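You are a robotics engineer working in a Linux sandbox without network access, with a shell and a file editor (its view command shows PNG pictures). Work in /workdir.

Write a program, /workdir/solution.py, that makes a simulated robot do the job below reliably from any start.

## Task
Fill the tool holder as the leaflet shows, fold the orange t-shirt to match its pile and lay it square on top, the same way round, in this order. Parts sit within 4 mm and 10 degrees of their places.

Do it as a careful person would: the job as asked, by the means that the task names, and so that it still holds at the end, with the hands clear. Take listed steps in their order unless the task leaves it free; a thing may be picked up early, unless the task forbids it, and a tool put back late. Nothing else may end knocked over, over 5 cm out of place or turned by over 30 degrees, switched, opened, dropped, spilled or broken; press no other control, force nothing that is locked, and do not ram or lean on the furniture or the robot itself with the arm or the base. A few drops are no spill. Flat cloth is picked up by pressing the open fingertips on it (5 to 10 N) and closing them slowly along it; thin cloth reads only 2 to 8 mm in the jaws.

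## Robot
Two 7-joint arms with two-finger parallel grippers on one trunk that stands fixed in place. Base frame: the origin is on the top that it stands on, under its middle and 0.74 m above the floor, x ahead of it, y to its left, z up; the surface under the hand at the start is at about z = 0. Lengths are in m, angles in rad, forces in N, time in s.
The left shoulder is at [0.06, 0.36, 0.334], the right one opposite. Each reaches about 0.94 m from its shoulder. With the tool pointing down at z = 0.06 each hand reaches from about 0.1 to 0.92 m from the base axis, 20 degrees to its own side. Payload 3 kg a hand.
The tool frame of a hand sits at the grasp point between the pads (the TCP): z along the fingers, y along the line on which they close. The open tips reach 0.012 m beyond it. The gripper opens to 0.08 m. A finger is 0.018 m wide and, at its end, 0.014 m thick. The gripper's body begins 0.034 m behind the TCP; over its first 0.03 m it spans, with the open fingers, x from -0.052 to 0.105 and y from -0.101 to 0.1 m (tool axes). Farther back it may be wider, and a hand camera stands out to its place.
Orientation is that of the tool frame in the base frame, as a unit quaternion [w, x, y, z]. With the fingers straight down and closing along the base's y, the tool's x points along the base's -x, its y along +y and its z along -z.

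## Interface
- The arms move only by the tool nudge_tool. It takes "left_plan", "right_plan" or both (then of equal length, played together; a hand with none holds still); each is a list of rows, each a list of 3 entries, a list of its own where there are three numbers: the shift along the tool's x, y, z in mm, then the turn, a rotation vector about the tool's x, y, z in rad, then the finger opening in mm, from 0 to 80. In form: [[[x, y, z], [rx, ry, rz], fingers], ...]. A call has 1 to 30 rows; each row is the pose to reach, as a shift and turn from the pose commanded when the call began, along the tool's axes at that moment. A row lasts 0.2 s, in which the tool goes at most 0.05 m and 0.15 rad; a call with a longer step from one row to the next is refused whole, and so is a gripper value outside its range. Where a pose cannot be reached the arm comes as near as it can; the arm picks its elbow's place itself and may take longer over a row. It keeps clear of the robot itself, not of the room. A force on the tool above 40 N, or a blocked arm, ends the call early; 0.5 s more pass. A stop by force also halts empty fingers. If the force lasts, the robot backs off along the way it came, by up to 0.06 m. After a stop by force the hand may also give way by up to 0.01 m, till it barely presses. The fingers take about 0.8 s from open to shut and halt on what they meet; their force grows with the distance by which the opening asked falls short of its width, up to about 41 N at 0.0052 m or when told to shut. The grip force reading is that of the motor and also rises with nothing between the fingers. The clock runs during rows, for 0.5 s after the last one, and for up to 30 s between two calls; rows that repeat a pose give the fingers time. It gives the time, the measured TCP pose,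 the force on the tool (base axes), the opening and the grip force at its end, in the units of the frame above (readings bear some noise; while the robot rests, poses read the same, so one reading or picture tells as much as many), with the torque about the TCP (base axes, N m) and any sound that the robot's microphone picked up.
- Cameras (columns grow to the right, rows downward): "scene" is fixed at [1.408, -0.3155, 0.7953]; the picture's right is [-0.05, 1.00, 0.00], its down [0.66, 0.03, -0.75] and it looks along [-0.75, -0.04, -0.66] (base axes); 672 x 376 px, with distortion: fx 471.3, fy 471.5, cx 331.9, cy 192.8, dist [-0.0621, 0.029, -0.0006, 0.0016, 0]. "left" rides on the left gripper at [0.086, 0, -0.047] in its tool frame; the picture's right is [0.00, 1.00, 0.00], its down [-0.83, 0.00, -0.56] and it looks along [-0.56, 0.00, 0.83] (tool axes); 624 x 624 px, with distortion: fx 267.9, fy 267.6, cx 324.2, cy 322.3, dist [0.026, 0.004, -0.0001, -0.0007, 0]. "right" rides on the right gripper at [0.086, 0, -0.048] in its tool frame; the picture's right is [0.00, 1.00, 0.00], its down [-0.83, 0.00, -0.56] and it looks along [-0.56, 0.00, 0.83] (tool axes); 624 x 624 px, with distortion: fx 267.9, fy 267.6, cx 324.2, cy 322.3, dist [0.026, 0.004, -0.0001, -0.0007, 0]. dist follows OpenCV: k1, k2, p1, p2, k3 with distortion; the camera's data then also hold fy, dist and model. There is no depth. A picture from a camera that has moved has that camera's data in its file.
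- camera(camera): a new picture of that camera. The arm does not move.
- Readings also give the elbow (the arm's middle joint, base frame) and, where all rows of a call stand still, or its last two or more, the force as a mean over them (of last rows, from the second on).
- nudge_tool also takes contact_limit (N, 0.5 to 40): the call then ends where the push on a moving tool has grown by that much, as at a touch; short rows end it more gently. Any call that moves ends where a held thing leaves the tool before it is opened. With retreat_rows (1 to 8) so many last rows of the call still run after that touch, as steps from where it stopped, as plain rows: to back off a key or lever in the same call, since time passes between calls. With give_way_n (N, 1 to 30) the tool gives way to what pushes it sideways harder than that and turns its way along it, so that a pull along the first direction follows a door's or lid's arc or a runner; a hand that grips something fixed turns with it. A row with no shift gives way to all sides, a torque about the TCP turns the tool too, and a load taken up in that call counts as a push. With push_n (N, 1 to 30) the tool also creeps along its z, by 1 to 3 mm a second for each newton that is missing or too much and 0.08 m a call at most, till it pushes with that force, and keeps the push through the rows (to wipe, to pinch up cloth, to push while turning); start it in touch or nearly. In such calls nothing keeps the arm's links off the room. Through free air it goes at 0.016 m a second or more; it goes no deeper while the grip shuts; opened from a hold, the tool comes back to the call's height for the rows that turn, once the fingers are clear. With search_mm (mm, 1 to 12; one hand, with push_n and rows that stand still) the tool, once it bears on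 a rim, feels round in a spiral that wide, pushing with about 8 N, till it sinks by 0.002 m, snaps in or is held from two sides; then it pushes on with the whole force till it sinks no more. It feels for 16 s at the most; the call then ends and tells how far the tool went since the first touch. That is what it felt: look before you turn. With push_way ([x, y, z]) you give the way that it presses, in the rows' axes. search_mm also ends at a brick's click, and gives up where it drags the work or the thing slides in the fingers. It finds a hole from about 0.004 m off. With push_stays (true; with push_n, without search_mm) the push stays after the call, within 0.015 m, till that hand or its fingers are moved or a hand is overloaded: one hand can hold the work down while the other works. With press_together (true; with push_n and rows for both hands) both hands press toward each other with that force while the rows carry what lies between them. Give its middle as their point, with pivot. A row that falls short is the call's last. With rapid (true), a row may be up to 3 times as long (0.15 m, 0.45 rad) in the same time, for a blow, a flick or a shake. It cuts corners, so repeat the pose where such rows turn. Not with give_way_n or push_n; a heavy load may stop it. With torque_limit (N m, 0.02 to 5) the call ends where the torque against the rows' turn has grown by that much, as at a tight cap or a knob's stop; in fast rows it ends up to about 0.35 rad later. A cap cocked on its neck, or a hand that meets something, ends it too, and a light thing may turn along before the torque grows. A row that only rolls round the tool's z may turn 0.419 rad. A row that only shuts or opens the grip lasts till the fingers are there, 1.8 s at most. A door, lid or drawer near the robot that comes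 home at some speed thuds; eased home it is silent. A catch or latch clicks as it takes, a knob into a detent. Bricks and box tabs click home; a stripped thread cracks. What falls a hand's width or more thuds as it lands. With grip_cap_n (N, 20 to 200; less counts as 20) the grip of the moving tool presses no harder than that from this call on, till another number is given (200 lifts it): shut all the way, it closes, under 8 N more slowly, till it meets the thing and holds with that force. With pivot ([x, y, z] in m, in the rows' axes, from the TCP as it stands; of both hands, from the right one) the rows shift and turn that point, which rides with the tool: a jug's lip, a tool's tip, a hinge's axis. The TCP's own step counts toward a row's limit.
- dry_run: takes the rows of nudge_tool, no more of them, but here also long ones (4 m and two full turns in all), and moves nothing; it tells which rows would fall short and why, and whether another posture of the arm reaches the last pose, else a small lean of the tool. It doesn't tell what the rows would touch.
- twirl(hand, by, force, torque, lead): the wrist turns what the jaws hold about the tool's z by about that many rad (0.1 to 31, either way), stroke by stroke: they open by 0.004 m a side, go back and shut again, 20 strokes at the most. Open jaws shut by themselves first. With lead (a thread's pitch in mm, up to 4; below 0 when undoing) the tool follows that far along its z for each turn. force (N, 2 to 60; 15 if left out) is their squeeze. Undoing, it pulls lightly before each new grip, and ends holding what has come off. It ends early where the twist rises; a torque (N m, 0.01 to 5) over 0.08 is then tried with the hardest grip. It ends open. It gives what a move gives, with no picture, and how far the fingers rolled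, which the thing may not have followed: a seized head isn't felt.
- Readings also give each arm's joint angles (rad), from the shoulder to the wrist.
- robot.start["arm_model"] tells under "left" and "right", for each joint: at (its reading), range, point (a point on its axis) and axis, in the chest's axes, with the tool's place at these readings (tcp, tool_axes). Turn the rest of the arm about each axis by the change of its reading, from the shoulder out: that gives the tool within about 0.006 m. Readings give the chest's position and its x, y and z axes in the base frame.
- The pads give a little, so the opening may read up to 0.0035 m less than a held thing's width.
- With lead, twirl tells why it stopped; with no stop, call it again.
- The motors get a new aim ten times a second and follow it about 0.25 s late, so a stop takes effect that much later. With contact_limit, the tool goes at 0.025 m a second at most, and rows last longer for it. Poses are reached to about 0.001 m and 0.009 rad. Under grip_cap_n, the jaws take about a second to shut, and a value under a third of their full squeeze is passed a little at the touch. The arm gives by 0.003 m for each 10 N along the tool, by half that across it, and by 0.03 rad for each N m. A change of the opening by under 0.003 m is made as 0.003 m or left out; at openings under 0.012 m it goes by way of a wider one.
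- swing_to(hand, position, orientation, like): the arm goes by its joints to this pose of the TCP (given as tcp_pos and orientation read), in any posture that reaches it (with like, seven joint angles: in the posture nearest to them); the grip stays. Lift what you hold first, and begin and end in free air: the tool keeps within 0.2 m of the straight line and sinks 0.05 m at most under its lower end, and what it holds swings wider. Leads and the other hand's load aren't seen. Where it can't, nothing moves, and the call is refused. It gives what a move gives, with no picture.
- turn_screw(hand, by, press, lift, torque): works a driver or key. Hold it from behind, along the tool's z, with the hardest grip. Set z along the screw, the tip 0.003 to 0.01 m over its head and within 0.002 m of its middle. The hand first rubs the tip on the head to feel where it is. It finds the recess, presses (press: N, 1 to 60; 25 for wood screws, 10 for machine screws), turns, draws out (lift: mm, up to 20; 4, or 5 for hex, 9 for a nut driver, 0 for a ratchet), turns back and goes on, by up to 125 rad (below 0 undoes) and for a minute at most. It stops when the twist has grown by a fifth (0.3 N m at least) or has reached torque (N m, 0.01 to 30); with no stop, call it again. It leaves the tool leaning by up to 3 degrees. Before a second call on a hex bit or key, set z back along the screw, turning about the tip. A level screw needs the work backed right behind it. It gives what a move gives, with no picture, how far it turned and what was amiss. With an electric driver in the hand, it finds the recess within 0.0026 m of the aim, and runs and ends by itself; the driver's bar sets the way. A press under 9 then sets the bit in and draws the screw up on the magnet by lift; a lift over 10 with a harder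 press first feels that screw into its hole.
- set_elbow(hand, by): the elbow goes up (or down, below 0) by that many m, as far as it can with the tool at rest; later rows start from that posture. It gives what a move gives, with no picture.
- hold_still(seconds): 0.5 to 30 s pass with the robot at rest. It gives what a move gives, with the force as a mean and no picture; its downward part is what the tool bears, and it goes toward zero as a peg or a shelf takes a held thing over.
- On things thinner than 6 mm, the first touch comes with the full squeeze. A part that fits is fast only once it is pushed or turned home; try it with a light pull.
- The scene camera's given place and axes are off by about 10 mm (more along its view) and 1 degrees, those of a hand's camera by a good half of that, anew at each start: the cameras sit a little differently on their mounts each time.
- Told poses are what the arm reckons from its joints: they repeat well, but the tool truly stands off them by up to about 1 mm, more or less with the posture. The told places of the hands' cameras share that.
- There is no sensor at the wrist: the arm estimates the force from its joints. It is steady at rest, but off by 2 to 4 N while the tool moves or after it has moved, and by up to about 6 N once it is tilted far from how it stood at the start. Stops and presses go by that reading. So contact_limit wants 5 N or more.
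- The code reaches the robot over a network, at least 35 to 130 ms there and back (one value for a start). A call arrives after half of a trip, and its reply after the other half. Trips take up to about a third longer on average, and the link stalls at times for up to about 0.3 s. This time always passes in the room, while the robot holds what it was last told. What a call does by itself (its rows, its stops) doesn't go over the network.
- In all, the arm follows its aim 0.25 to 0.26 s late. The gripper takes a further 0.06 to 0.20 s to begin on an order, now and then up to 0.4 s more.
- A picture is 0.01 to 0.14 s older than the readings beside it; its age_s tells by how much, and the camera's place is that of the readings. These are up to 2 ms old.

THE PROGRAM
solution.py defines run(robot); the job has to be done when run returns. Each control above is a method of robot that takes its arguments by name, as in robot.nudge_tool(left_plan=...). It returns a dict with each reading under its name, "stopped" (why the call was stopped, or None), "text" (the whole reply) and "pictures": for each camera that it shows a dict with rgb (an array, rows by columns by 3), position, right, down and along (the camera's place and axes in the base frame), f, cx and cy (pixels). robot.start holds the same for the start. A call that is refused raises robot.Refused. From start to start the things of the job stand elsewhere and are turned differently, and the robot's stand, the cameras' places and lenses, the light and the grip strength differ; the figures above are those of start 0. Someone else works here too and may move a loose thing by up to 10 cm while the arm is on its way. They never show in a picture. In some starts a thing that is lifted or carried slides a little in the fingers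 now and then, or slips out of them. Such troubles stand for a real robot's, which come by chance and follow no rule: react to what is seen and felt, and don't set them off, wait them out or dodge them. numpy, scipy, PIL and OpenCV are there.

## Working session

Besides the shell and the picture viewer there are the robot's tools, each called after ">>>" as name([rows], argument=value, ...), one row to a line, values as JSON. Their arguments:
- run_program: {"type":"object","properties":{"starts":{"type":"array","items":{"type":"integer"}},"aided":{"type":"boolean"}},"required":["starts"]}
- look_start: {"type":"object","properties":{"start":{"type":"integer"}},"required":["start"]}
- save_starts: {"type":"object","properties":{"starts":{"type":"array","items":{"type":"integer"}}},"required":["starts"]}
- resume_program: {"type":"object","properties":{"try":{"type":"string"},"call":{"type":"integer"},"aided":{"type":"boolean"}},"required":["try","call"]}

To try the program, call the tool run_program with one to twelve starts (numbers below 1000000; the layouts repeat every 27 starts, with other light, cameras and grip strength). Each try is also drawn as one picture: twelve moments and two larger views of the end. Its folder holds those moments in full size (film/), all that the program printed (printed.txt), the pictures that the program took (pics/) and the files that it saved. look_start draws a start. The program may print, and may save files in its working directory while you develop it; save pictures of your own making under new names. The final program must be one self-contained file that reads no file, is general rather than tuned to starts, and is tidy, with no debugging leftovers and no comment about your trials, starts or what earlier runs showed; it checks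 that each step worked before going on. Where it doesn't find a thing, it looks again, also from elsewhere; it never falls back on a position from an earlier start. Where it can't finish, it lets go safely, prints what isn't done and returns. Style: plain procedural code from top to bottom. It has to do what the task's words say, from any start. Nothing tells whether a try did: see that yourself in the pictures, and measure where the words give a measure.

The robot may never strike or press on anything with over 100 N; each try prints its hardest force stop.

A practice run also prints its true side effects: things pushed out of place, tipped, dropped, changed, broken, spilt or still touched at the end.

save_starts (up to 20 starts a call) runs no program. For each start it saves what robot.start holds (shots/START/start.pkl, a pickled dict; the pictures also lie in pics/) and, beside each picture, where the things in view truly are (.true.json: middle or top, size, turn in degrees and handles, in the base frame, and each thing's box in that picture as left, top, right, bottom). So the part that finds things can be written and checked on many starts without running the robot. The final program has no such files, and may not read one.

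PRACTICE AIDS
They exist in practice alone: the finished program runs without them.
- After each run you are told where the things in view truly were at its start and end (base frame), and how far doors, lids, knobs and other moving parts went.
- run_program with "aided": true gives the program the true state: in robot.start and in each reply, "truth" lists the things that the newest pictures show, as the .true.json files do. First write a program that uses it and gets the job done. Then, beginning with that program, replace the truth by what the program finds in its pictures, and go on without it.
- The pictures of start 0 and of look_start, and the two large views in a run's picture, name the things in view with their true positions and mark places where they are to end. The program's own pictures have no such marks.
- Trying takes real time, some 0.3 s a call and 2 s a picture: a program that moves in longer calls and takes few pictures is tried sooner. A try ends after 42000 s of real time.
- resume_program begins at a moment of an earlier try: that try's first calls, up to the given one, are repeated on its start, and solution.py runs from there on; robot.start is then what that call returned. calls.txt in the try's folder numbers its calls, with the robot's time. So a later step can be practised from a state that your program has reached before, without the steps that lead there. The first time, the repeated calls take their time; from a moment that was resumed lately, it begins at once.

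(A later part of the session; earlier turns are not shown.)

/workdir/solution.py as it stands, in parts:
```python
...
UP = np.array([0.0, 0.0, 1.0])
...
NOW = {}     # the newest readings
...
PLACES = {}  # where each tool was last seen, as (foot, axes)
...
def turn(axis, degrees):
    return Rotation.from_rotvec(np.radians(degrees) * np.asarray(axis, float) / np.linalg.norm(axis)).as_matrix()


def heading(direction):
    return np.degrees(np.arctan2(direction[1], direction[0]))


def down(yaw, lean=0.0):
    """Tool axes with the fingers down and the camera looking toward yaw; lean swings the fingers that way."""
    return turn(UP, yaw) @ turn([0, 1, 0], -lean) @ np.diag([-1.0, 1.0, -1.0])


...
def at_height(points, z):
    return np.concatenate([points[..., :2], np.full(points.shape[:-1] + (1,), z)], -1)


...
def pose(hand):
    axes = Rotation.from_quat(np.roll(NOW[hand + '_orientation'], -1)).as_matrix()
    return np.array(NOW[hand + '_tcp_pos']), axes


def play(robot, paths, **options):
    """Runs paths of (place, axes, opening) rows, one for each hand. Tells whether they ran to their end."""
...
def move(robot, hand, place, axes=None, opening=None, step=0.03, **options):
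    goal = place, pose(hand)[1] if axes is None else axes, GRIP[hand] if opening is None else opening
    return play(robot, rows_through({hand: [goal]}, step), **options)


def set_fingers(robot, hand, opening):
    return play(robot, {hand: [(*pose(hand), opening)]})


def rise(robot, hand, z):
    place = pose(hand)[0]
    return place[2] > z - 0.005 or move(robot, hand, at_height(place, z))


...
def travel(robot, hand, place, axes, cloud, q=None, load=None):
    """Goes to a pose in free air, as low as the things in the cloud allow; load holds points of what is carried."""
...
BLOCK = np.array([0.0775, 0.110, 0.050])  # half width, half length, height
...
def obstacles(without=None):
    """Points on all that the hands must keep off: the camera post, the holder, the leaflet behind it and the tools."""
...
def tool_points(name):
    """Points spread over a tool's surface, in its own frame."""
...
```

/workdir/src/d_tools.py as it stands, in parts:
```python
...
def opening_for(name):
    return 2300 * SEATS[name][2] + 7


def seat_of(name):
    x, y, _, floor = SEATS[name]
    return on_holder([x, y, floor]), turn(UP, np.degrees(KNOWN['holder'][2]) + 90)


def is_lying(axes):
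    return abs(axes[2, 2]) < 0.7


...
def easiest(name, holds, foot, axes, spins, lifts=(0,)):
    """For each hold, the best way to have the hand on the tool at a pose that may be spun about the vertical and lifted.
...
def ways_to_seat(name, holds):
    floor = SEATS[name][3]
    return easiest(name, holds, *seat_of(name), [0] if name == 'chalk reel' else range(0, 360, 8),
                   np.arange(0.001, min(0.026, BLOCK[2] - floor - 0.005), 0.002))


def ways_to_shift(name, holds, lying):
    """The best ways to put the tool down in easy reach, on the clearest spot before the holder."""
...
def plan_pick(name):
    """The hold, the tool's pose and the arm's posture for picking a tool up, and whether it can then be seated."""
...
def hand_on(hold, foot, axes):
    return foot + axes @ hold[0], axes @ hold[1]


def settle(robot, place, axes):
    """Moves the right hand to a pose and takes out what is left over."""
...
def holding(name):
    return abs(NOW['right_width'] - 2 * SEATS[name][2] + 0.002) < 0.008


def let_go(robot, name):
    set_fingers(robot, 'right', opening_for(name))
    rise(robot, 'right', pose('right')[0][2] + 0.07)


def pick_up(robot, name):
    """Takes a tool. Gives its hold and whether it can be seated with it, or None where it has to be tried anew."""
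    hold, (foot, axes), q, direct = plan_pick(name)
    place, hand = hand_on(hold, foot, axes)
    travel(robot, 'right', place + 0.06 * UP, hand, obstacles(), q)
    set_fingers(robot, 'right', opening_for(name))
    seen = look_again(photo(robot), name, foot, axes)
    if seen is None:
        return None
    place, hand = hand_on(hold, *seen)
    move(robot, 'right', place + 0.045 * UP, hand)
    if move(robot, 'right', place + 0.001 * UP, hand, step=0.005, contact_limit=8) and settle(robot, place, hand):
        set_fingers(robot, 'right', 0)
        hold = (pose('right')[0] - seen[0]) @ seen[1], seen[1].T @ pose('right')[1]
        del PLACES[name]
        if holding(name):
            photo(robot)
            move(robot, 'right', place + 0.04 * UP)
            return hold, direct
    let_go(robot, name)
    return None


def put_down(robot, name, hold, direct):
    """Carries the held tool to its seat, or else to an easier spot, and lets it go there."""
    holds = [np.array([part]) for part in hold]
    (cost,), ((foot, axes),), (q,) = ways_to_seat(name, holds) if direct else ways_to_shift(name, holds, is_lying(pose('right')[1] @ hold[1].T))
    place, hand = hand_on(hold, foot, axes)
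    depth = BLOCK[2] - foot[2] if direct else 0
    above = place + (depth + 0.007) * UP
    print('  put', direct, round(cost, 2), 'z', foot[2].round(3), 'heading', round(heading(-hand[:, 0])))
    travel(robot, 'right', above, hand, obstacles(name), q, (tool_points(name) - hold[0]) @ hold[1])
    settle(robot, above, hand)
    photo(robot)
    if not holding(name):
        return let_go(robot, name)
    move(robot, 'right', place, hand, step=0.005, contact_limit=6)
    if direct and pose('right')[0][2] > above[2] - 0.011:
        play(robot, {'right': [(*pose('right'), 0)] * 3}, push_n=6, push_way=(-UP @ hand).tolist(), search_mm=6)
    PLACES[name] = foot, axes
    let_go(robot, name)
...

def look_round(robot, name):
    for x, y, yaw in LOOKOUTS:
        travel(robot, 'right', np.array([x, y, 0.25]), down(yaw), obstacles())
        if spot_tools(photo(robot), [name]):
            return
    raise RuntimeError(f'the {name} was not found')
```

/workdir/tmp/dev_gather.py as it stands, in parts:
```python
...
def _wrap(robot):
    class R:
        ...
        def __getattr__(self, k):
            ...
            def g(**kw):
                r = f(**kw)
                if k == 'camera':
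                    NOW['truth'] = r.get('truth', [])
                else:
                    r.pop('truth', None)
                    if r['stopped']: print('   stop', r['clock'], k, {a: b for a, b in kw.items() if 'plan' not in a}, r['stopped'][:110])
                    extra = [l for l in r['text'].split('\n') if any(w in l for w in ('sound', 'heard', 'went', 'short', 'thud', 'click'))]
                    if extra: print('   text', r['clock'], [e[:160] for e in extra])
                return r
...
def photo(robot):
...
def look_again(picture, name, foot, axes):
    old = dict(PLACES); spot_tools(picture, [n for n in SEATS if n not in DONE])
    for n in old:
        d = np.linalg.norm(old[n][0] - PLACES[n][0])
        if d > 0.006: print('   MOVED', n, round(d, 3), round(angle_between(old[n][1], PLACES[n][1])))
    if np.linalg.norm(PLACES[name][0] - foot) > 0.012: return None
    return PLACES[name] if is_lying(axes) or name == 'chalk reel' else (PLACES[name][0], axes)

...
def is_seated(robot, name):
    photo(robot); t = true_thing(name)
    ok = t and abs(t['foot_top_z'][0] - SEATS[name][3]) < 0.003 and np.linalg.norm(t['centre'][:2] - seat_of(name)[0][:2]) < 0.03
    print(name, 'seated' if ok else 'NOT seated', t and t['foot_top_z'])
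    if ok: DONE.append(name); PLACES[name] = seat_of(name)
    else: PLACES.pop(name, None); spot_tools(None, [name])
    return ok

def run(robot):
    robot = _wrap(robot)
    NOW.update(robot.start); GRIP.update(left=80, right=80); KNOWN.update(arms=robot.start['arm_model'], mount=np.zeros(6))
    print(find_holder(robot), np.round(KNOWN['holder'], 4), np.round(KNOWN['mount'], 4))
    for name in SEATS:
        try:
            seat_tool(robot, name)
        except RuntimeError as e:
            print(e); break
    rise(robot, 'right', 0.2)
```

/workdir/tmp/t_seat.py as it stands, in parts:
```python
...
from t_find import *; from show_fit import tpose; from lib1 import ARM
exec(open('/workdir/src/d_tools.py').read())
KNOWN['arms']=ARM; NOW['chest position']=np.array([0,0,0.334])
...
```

>>> run_program(starts=[1,13], aided=true)

```text
start 1: the program ran to its end; ended at 247 s after 194 calls; force stops 0; side effects: none; picture: runs/032_start1/film.png
truly, at the start (base frame, m): chalk reel middle [0.921, -0.351, 0.016], turned 121.0 degrees; pocket tape middle [0.82, -0.408, 0.015], turned 146.0 degrees; plumb bob middle [0.765, -0.315, 0.013], turned 134.0 degrees; white crayon middle [0.716, -0.288, 0.009], turned 134.0 degrees; black crayon middle [0.665, -0.28, 0.009], turned 128.0 degrees; chalk flask middle [0.886, -0.477, 0.051], turned 122.0 degrees; orange t-shirt middle [0.418, -0.19, 0.002], its own corners (two of the hem, then the upper outer ends) [[0.473, 0.122, 0.002], [0.73, -0.136, 0.003], [0.522, -0.474, 0.003], [0.134, -0.086, 0.003]], the middle of its top edge [0.259, -0.349, 0.002], 100% lying open; tool holder leaflet middle [0.605, -0.712, 0.133], turned 139.0 degrees
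truly, at the end (base frame, m): chalk reel middle [0.768, -0.499, 0.059], turned 135.0 degrees; pocket tape middle [0.686, -0.417, 0.052], turned 50.0 degrees; plumb bob middle [0.669, -0.512, 0.049], turned 4.0 degrees; white crayon middle [0.738, -0.583, 0.064], turned -3.0 degrees; black crayon middle [0.705, -0.551, 0.064], turned 13.0 degrees; chalk flask middle [0.625, -0.47, 0.059], turned 51.0 degrees; orange t-shirt middle [0.418, -0.19, 0.002], its own corners (two of the hem, then the upper outer ends) [[0.473, 0.122, 0.002], [0.73, -0.136, 0.003], [0.522, -0.474, 0.003], [0.134, -0.086, 0.003]], the middle of its top edge [0.259, -0.349, 0.002], 100% lying open; tool holder leaflet middle [0.605, -0.712, 0.133], turned 139.0 degrees
nd [-0.9  1.1 67.4] w 0.0413
   17 pick_up 115.5 [0.703, -0.272, 0.013] yaw 136.0 tilt 90 in hand [-20.3  -0.8  10.5] w 0.0286
  put True 0.26 z 0.005 heading 96
   18 put_down 126.6 [0.667, -0.513, 0.1] yaw 5.0 tilt 1 in hand [-21.5  -0.5  10.6] w 0.0286
   stop 129.6 nudge_tool {'contact_limit': 6} stopped in row 10 (right hand): the force on the tool changed by as much as was asked; the commanded pose now 
   19 is_seated 131.7 [0.669, -0.512, 0.049] yaw 4.0 tilt 3 in hand [-100.8   -3.2   36.7] w 0.0405
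plumb bob seated [0.003, 0.094]
   20 pick_up 141.5 [0.886, -0.477, 0.051] yaw 122.0 tilt 0 in hand [-43.8  -0.3  53.3] w 0.0494
   21 pick_up 147.6 [0.886, -0.476, 0.051] yaw 122.0 tilt 0 in hand [-5.5 -0.5  7.5] w 0.0356
  put True 0.41 z 0.011 heading 135
   22 put_down 161.6 [0.625, -0.47, 0.109] yaw 52.0 tilt 0 in hand [-5.7 -1.   6.3] w 0.0356
   23 is_seated 166.8 [0.625, -0.47, 0.059] yaw 51.0 tilt 0 in hand [-53.   -1.1  63. ] w 0.0496
chalk flask seated [0.008, 0.11]
   24 pick_up 172.6 [0.921, -0.351, 0.016] yaw 121.0 tilt 0 in hand [-35.    2.4  67.3] w 0.0694
   25 pick_up 178.9 [0.922, -0.351, 0.016] yaw 120.0 tilt 0 in hand [ 7.3  2.3 25.4] w 0.051
  put False 0.04 z 0.0 heading 127
   26 put_down 187.1 [0.696, -0.279, 0.023] yaw 120.0 tilt 0 in hand [ 6.6  2.8 25. ] w 0.051
   27 is_seated 190.6 [0.697, -0.278, 0.016] yaw 120.0 tilt 0 in hand [-42.9   1.2  73.9] w 0.069
chalk reel NOT seated [0.0, 0.032]
   28 pick_up 197.9 [0.697, -0.278, 0.016] yaw 120.0 tilt 0 in hand [-8.8  1.9 75.7] w 0.069
   29 pick_up 205.3 [0.697, -0.278, 0.016] yaw 119.0 tilt 0 in hand [-20.7   2.6  16.2] w 0.0511
  put True 0.63 z 0.038 heading -52
   30 put_down 214.7 [0.766, -0.499, 0.073] yaw 134.0 tilt 0 in hand [-21.2   3.7  16.5] w 0.0511
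   stop 216.8 nudge_tool {'contact_limit': 6} stopped in row 4 (right hand): the force on the tool changed by as much as was asked; the commanded pose now l
   31 is_seated 219.4 [0.768, -0.499, 0.059] yaw 135.0 tilt 8 in hand [-12.3   4.3  82.3] w 0.069
chalk reel seated [0.037, 0.082]
   32 pick_up 225.8 [0.82, -0.408, 0.015] yaw 146.0 tilt 0 in hand [ 0.3  0.7 73.9] w 0.069
   33 pick_up 231.9 [0.82, -0.407, 0.015] yaw 145.0 tilt 0 in hand [-0.4  0.8 14. ] w 0.051
  put True 0.39 z 0.042 heading -81
   34 put_down 241.3 [0.686, -0.416, 0.073] yaw 50.0 tilt 0 in hand [ 1.4  0.9 13.3] w 0.051
   35 is_seated 245.2 [0.686, -0.417, 0.052] yaw 50.0 tilt 0 in hand [ 1.6  2.3 89.1] w 0.068
pocket tape seated [0.037, 0.067]

start 13: the program ran to its end; ended at 278 s after 196 calls; force stops 1, the hardest at 40 N; side effects: none; picture: runs/032_start13/film.png
truly, at the start (base frame, m): chalk reel middle [0.888, -0.34, 0.016], turned 153.0 degrees; pocket tape middle [0.791, -0.383, 0.015], turned 123.0 degrees; plumb bob middle [0.745, -0.33, 0.013], turned 127.0 degrees; white crayon middle [0.724, -0.278, 0.009], turned 128.0 degrees; black crayon middle [0.603, -0.312, 0.009], turned 123.0 degrees; chalk flask middle [0.841, -0.451, 0.051], turned 129.0 degrees; orange t-shirt middle [0.418, -0.19, 0.002], its own corners (two of the hem, then the upper outer ends) [[0.473, 0.122, 0.002], [0.73, -0.136, 0.003], [0.522, -0.474, 0.003], [0.134, -0.086, 0.003]], the middle of its top edge [0.26, -0.349, 0.002], 100% lying open; folded orange t-shirt middle [0.226, 0.151, 0.031], turned 134.0 degrees; folded orange t-shirt middle [0.23, 0.152, 0.01], turned 132.0 degrees
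truly, at the end (base frame, m): chalk reel middle [0.765, -0.497, 0.053], turned 135.0 degrees; pocket tape middle [0.685, -0.417, 0.052], turned -96.0 degrees; plumb bob middle [0.67, -0.512, 0.049], turned 5.0 degrees; white crayon middle [0.739, -0.583, 0.064], turned 27.0 degrees; black crayon middle [0.706, -0.55, 0.064], turned -46.0 degrees; chalk flask middle [0.627, -0.47, 0.059], turned 39.0 degrees; orange t-shirt middle [0.418, -0.19, 0.002], its own corners (two of the hem, then the upper outer ends) [[0.473, 0.122, 0.002], [0.73, -0.136, 0.003], [0.522, -0.474, 0.003], [0.134, -0.086, 0.003]], the middle of its top edge [0.26, -0.349, 0.002], 100% lying open; tool holder leaflet middle [0.59, -0.749, 0.133], turned 143.0 degrees; folded orange t-shirt middle [0.226, 0.151, 0.031], turned 134.0 degrees; folded orange t-shirt middle [0.23, 0.152, 0.01], turned 132.0 degrees
 w 0.0185
   stop 137.0 nudge_tool {'contact_limit': 6} stopped in row 10 (right hand): the force on the tool changed by as much as was asked; the commanded pose now 
   19 is_seated 139.3 [0.706, -0.55, 0.064] yaw -46.0 tilt 0 in hand [-84.8   0.3  36.4] w 0.0304
black crayon seated [0.008, 0.12]
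   20 pick_up 148.6 [0.745, -0.33, 0.013] yaw 127.0 tilt 90 in hand [-1.3  0.3 66.4] w 0.0403
   21 pick_up 155.3 [0.745, -0.331, 0.013] yaw 127.0 tilt 90 in hand [-19.6   0.5  10.1] w 0.0284
  put True 0.29 z 0.005 heading 95
   22 put_down 165.3 [0.669, -0.512, 0.101] yaw 5.0 tilt 0 in hand [-19.4  -0.4  10.1] w 0.0284
   stop 168.1 nudge_tool {'contact_limit': 6} stopped in row 10 (right hand): the force on the tool changed by as much as was asked; the commanded pose now 
   23 is_seated 170.2 [0.67, -0.512, 0.049] yaw 5.0 tilt 2 in hand [-100.5   -2.2   36.4] w 0.0406
plumb bob seated [0.003, 0.094]
   24 pick_up 178.9 [0.841, -0.451, 0.051] yaw 129.0 tilt 0 in hand [-44.    0.2  52.9] w 0.0495
   25 pick_up 184.7 [0.841, -0.451, 0.051] yaw 129.0 tilt 0 in hand [-5.7  0.1  7.3] w 0.0356
  put True 0.41 z 0.011 heading 135
   26 put_down 198.4 [0.626, -0.471, 0.108] yaw 39.0 tilt 0 in hand [-4.6  0.9  7.6] w 0.0353
   stop 200.1 nudge_tool {'contact_limit': 6} stopped in row 4 (right hand): the force on the tool changed by as much as was asked; the commanded pose now l
   text 220.7 ['the right tool went since the first touch: [0.0006, 0.0007, 0.0]']
   27 is_seated 223.6 [0.627, -0.47, 0.059] yaw 39.0 tilt 0 in hand [-50.7   3.6  58.8] w 0.0495
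chalk flask seated [0.008, 0.11]
   28 pick_up 229.8 [0.888, -0.34, 0.016] yaw 153.0 tilt 0 in hand [-8.7  3.2 76.5] w 0.0693
   29 pick_up 237.2 [0.888, -0.34, 0.016] yaw 153.0 tilt 0 in hand [-20.8   2.5  17.4] w 0.0512
  put True 0.6 z 0.038 heading -51
   30 put_down 244.0 [0.766, -0.497, 0.073] yaw 135.0 tilt 0 in hand [-21.3   1.8  17.5] w 0.0512
   31 is_seated 248.0 [0.765, -0.497, 0.053] yaw 135.0 tilt 0 in hand [-7.6  2.1 86.3] w 0.0693
chalk reel seated [0.037, 0.069]
   32 pick_up 254.5 [0.791, -0.383, 0.015] yaw 123.0 tilt 0 in hand [-0.1 -0.  74.8] w 0.0693
   33 pick_up 262.2 [0.792, -0.383, 0.015] yaw 123.0 tilt 0 in hand [-1.  -0.2 14.5] w 0.0508
  put True 0.35 z 0.04 heading 167
   34 put_down 273.0 [0.684, -0.417, 0.072] yaw -97.0 tilt 0 in hand [-1.2  0.3 13.8] w 0.0508
   35 is_seated 276.8 [0.685, -0.417, 0.052] yaw -96.0 tilt 0 in hand [-0.2  1.5 87.7] w 0.0677
pocket tape seated [0.037, 0.067]
```

```bash
cd /workdir; head -24 runs/032_start1/printed.txt | cut -c1-170; head -32 runs/032_start13/printed.txt | cut -c1-170; grep -n "search\|200\.\|220\." runs/032_start13/calls.txt | cut -c1-300 | head
```

```text
['white crayon', 'black crayon', 'plumb bob', 'chalk flask', 'chalk reel', 'pocket tape'] [ 0.7076 -0.4946  0.7834] [ 0.003   0.0058 -0.0113  0.007   0.0006 -0.0121]
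   4 pick_up 22.4 [0.716, -0.288, 0.009] yaw 134.0 tilt 90 in hand [-10.3  -0.   74.4] w 0.0305
   MOVED plumb bob 0.077 0
   5 pick_up 27.7 [0.716, -0.287, 0.009] yaw 134.0 tilt 90 in hand [-28.8  -0.8  16.8] w 0.0182
  put True 0.08 z 0.009 heading 86
   6 put_down 38.0 [0.738, -0.583, 0.111] yaw -3.0 tilt 1 in hand [-31.8  -0.7  16.5] w 0.0182
   stop 41.4 nudge_tool {'contact_limit': 6} stopped in row 10 (right hand): the force on the tool changed by as much as was asked; the commanded pose now 
   7 is_seated 43.5 [0.738, -0.583, 0.064] yaw -3.0 tilt 0 in hand [-98.   -0.9  37.4] w 0.0302
white crayon seated [0.008, 0.12]
   8 pick_up 53.0 [0.665, -0.28, 0.009] yaw 128.0 tilt 90 in hand [ 1.8  0.1 70.2] w 0.0302
   9 pick_up 59.4 [0.665, -0.279, 0.009] yaw 129.0 tilt 90 in hand [-16.2  -0.7  12.8] w 0.0183
  put True 0.16 z 0.009 heading 104
   10 put_down 69.4 [0.705, -0.55, 0.111] yaw 13.0 tilt 1 in hand [-19.1  -0.6  12.8] w 0.0183
   stop 72.7 nudge_tool {'contact_limit': 6} stopped in row 10 (right hand): the force on the tool changed by as much as was asked; the commanded pose now 
   11 is_seated 74.8 [0.705, -0.551, 0.064] yaw 13.0 tilt 0 in hand [-85.6  -1.8  35.5] w 0.0302
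black crayon seated [0.008, 0.12]
   12 pick_up 80.7 [0.839, -0.295, 0.013] yaw 134.0 tilt 90 in hand [-5.  -0.3 60.7] w 0.0413
   13 pick_up 87.6 [0.839, -0.295, 0.013] yaw 134.0 tilt 90 in hand [-4.4  0.2  0.9] w 0.0283
  put False 0.0 z 0.012 heading 45
   14 put_down 95.5 [0.704, -0.271, 0.02] yaw 135.0 tilt 90 in hand [-4.1  0.7  1.4] w 0.0283
   15 is_seated 99.2 [0.704, -0.272, 0.013] yaw 135.0 tilt 90 in hand [-4.4  0.9 71. ] w 0.0413
plumb bob NOT seated [0.0, 0.025]
   16 pick_up 108.4 [0.704, -0.272, 0.013] yaw 135.0 tilt 90 in hand [-0.9  1.1 67.4] w 0.0413
   17 pick_up 115.5 [0.703, -0.272, 0.013] yaw 136.0 tilt 90 in hand [-20.3  -0.8  10.5] w 0.0286
['white crayon', 'black crayon', 'plumb bob', 'chalk flask', 'chalk reel', 'pocket tape'] [ 0.7093 -0.4927  0.7903] [-0.001   0.0009 -0.0101  0.0048 -0.0016  0.0147]
   4 pick_up 21.8 [0.724, -0.278, 0.009] yaw 128.0 tilt 90 in hand [ 2.6  0.3 70.5] w 0.0307
   5 pick_up 28.7 [0.724, -0.279, 0.009] yaw 128.0 tilt 90 in hand [-17.9  -0.   13.5] w 0.0185
  put True 0.17 z 0.009 heading 112
   6 put_down 38.5 [0.739, -0.584, 0.113] yaw 23.0 tilt 1 in hand [-17.1   0.6  14.7] w 0.0185
   stop 40.2 nudge_tool {'contact_limit': 6} stopped in row 4 (right hand): the force on the tool changed by as much as was asked; the commanded pose now l
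   text 60.7 ['the right tool went since the first touch: [-0.0006, -0.0015, -0.0002]']
   7 is_seated 63.2 [0.739, -0.583, 0.064] yaw 27.0 tilt 0 in hand [-80.8  -1.7  35.5] w 0.0304
white crayon seated [0.008, 0.12]
   8 pick_up 68.4 [0.603, -0.312, 0.009] yaw 123.0 tilt 90 in hand [ 6.4  8.5 74.6] w 0.0304
   9 pick_up 73.5 [0.609, -0.319, 0.009] yaw 139.0 tilt 90 in hand [28.4 -1.  18.1] w 0.0185
  put False 0.0 z 0.008 heading 75
   stop 76.5 swing_to {'hand': 'right', 'position': [0.7055789902326317, -0.23613390650862875, 0.06000000000000014], 'orientation': [-0.13868547880969703, -0.598996557494
   stop 77.8 nudge_tool {} stopped in row 3 (right hand): the force on the tool passed its limit at 40 N (the readings are from after the
   10 put_down 77.8 [0.696, -0.265, 0.009] yaw 166.0 tilt 90 in hand [20.7  1.5 31.9] w 0.0
   11 is_seated 80.5 [0.697, -0.265, 0.009] yaw 166.0 tilt 90 in hand [-3.8 -0.1 97. ] w 0.03
black crayon NOT seated [0.0, 0.017]
   12 pick_up 86.2 [0.697, -0.265, 0.009] yaw 166.0 tilt 90 in hand [-30.8  32.2  71.3] w 0.03
   13 pick_up 94.0 [0.697, -0.265, 0.009] yaw 166.0 tilt 90 in hand [-16.9   0.1  14.2] w 0.0182
   stop 95.4 nudge_tool {} stopped in row 2 (right hand): the held thing left the tool; the commanded pose is now the measured one
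  put True 0.16 z 0.009 heading 104
   14 put_down 104.1 [0.69, -0.261, 0.009] yaw 165.0 tilt 90 in hand [-203.8  -50.  -223.9] w 0.0
   15 is_seated 106.8 [0.69, -0.261, 0.009] yaw 165.0 tilt 90 in hand [-270.4  -51.  -201.9] w 0.03
black crayon NOT seated [-0.004, 0.021]
   16 pick_up 113.0 [0.69, -0.261, 0.009] yaw 165.0 tilt 90 in hand [118.9 122.8  43.6] w 0.03
   17 pick_up 121.8 [0.69, -0.261, 0.009] yaw 165.0 tilt 90 in hand [-16.2   0.6  13. ] w 0.0185
  put True 0.17 z 0.009 heading 104
   18 put_down 133.8 [0.706, -0.55, 0.112] yaw -47.0 tilt 0 in hand [-16.3   0.4  14.2] w 0.0185
   stop 137.0 nudge_tool {'contact_limit': 6} stopped in row 10 (right hand): the force on the tool changed by as much as was asked; the commanded pose now 
   19 is_seated 139.3 [0.706, -0.55, 0.064] yaw -46.0 tilt 0 in hand [-84.8   0.3  36.4] w 0.0304
black crayon seated [0.008, 0.12]
   20 pick_up 148.6 [0.745, -0.33, 0.013] yaw 127.0 tilt 90 in hand [-1.3  0.3 66.4] w 0.0403
139:139 200.1 s nudge_tool
140:140 220.7 s nudge_tool
```

```bash
cd /workdir; python3 - <<'E'
s=open('src/d_tools.py').read()
a=s.index("def pick_up("); b=s.index("def look_round(")
new='''def pick_up(robot, name):
    """Takes a tool. Gives its hold and whether it can be seated with it, or None where it has to be tried anew."""
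    hold, (foot, axes), q, direct = plan_pick(name)
    place, hand = hand_on(hold, foot, axes)
    travel(robot, 'right', place + 0.06 * UP, hand, obstacles(), q)
    set_fingers(robot, 'right', opening_for(name))
    seen = look_again(photo(robot), name, foot, axes)
    if seen is None:
        return None
    place, hand = hand_on(hold, *seen)
    move(robot, 'right', place + 0.045 * UP, hand)
    if move(robot, 'right', place + 0.001 * UP, hand, step=0.005, contact_limit=8) and settle(robot, place, hand):
        set_fingers(robot, 'right', 0)
        hold = (pose('right')[0] - seen[0]) @ seen[1], seen[1].T @ pose('right')[1]
        photo(robot)
        if holding(name) and move(robot, 'right', place + 0.03 * UP, step=0.015):
            del PLACES[name]
            return hold, direct
    let_go(robot, name)
    return None


def lower_into_hole(robot, place, hand, rim):
    """Lowers the held tool to a place and feels for the hole where the rim stops it; rim is the hand's height then."""
    for _ in range(2):
        if pose('right')[0][2] > place[2] + 0.005:
            move(robot, 'right', place, hand, step=0.005, contact_limit=6)
    if pose('right')[0][2] > rim - 0.005:
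        play(robot, {'right': [(*pose('right'), 0)] * 3}, push_n=6, push_way=(-UP @ hand).tolist(), search_mm=7)
    return pose('right')[0][2] < rim - 0.005


def put_down(robot, name, hold, direct):
    """Carries the held tool to its seat, or else to an easier spot, and lets it go there. Tells whether it is seated."""
    holds = [np.array([part]) for part in hold]
    (cost,), ((foot, axes),), (q,) = ways_to_seat(name, holds) if direct else ways_to_shift(name, holds, is_lying(pose('right')[1] @ hold[1].T))
    place, hand = hand_on(hold, foot, axes)
    rim = place[2] + (BLOCK[2] - foot[2]) * direct
    above = at_height(place, rim + 0.01)
    print('  put', direct, round(cost, 2), 'z', foot[2].round(3), 'heading', round(heading(np.cross(hand[:, 1], UP))))
    carried = travel(robot, 'right', above, hand, obstacles(), q, (tool_points(name) - hold[0]) @ hold[1]) and settle(robot, above, hand)
    if carried and holding(name):
        photo(robot)
        seated = lower_into_hole(robot, place, hand, rim) if direct else move(robot, 'right', place, hand, step=0.005, contact_limit=6)
        print('  lowered', seated, 'left', round(1000 * (pose('right')[0][2] - place[2]), 1), NOW['right_contact_force'])
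        PLACES[name] = foot, axes
    let_go(robot, name)
    return direct and name in PLACES


def press_home(robot, name):
    """Feels whether a flat tool lies on its pocket's floor, and stirs it with the fingertips where it rides on the rim."""
    foot, axes = seat_of(name)
    top = foot + axes @ ([-0.045, 0, 0.0275] if name == 'chalk reel' else [0, 0, 0.03])
    _, ((_, frame),), (q,) = easiest(name, (np.array([0.012 * UP]), down(0)[None]), top, np.eye(3), range(0, 360, 15))
    place, hand = top + 0.012 * UP, frame @ down(0)
    set_fingers(robot, 'right', 0)
    travel(robot, 'right', place + 0.022 * UP, hand, obstacles(), q)
    move(robot, 'right', place - 0.006 * UP, hand, step=0.003, contact_limit=5)
    print('  touch', round(1000 * (pose('right')[0][2] - place[2]), 1), NOW['right_contact_force'])
    if pose('right')[0][2] > place[2] + 0.002:
        spiral = [pose('right')[0] + turn(UP, 45 * k) @ [0.0002 * k * (k < 29), 0, 0] for k in range(30)]
        play(robot, {'right': [(point, hand, 0) for point in spiral]}, push_n=5)
        print('  stirred', round(1000 * (pose('right')[0][2] - place[2]), 1), NOW['right_contact_force'])
    home = abs(pose('right')[0][2] - place[2] + 0.001) < 0.0035
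    rise(robot, 'right', place[2] + 0.06)
    return home


def seat_tool(robot, name):
    for _ in range(10):
        if name not in PLACES:
            look_round(robot, name)
        taken = pick_up(robot, name)
        if taken and put_down(robot, name, *taken):
            if name in ('chalk reel', 'pocket tape'):
                press_home(robot, name)
            if is_seated(robot, name):
                return
    raise RuntimeError(f'the {name} would not go into its seat')


'''
s=s[:a]+new+s[b:]
open('src/d_tools.py','w').write(s)
s=open('tmp/dev_gather.py').read()
s=s.replace("r['stopped'][:110])","r['stopped'][:75], np.round(r['right_tcp_pos'], 3))").replace("if 'plan' not in a}","if 'plan' not in a and k != 'swing_to'}")
s=s.replace("ok = t and abs(","ok = t and t['tilt'] < 8 and abs(")
s=s.replace("    rise(robot, 'right', 0.2)","    rise(robot, 'right', 0.2)\n    print('.\\n' * 700)")
open('tmp/dev_gather.py','w').write(s)
E
cat src/[a-d]_*.py tmp/dev_gather.py > solution.py
```

```text
(no output)
```

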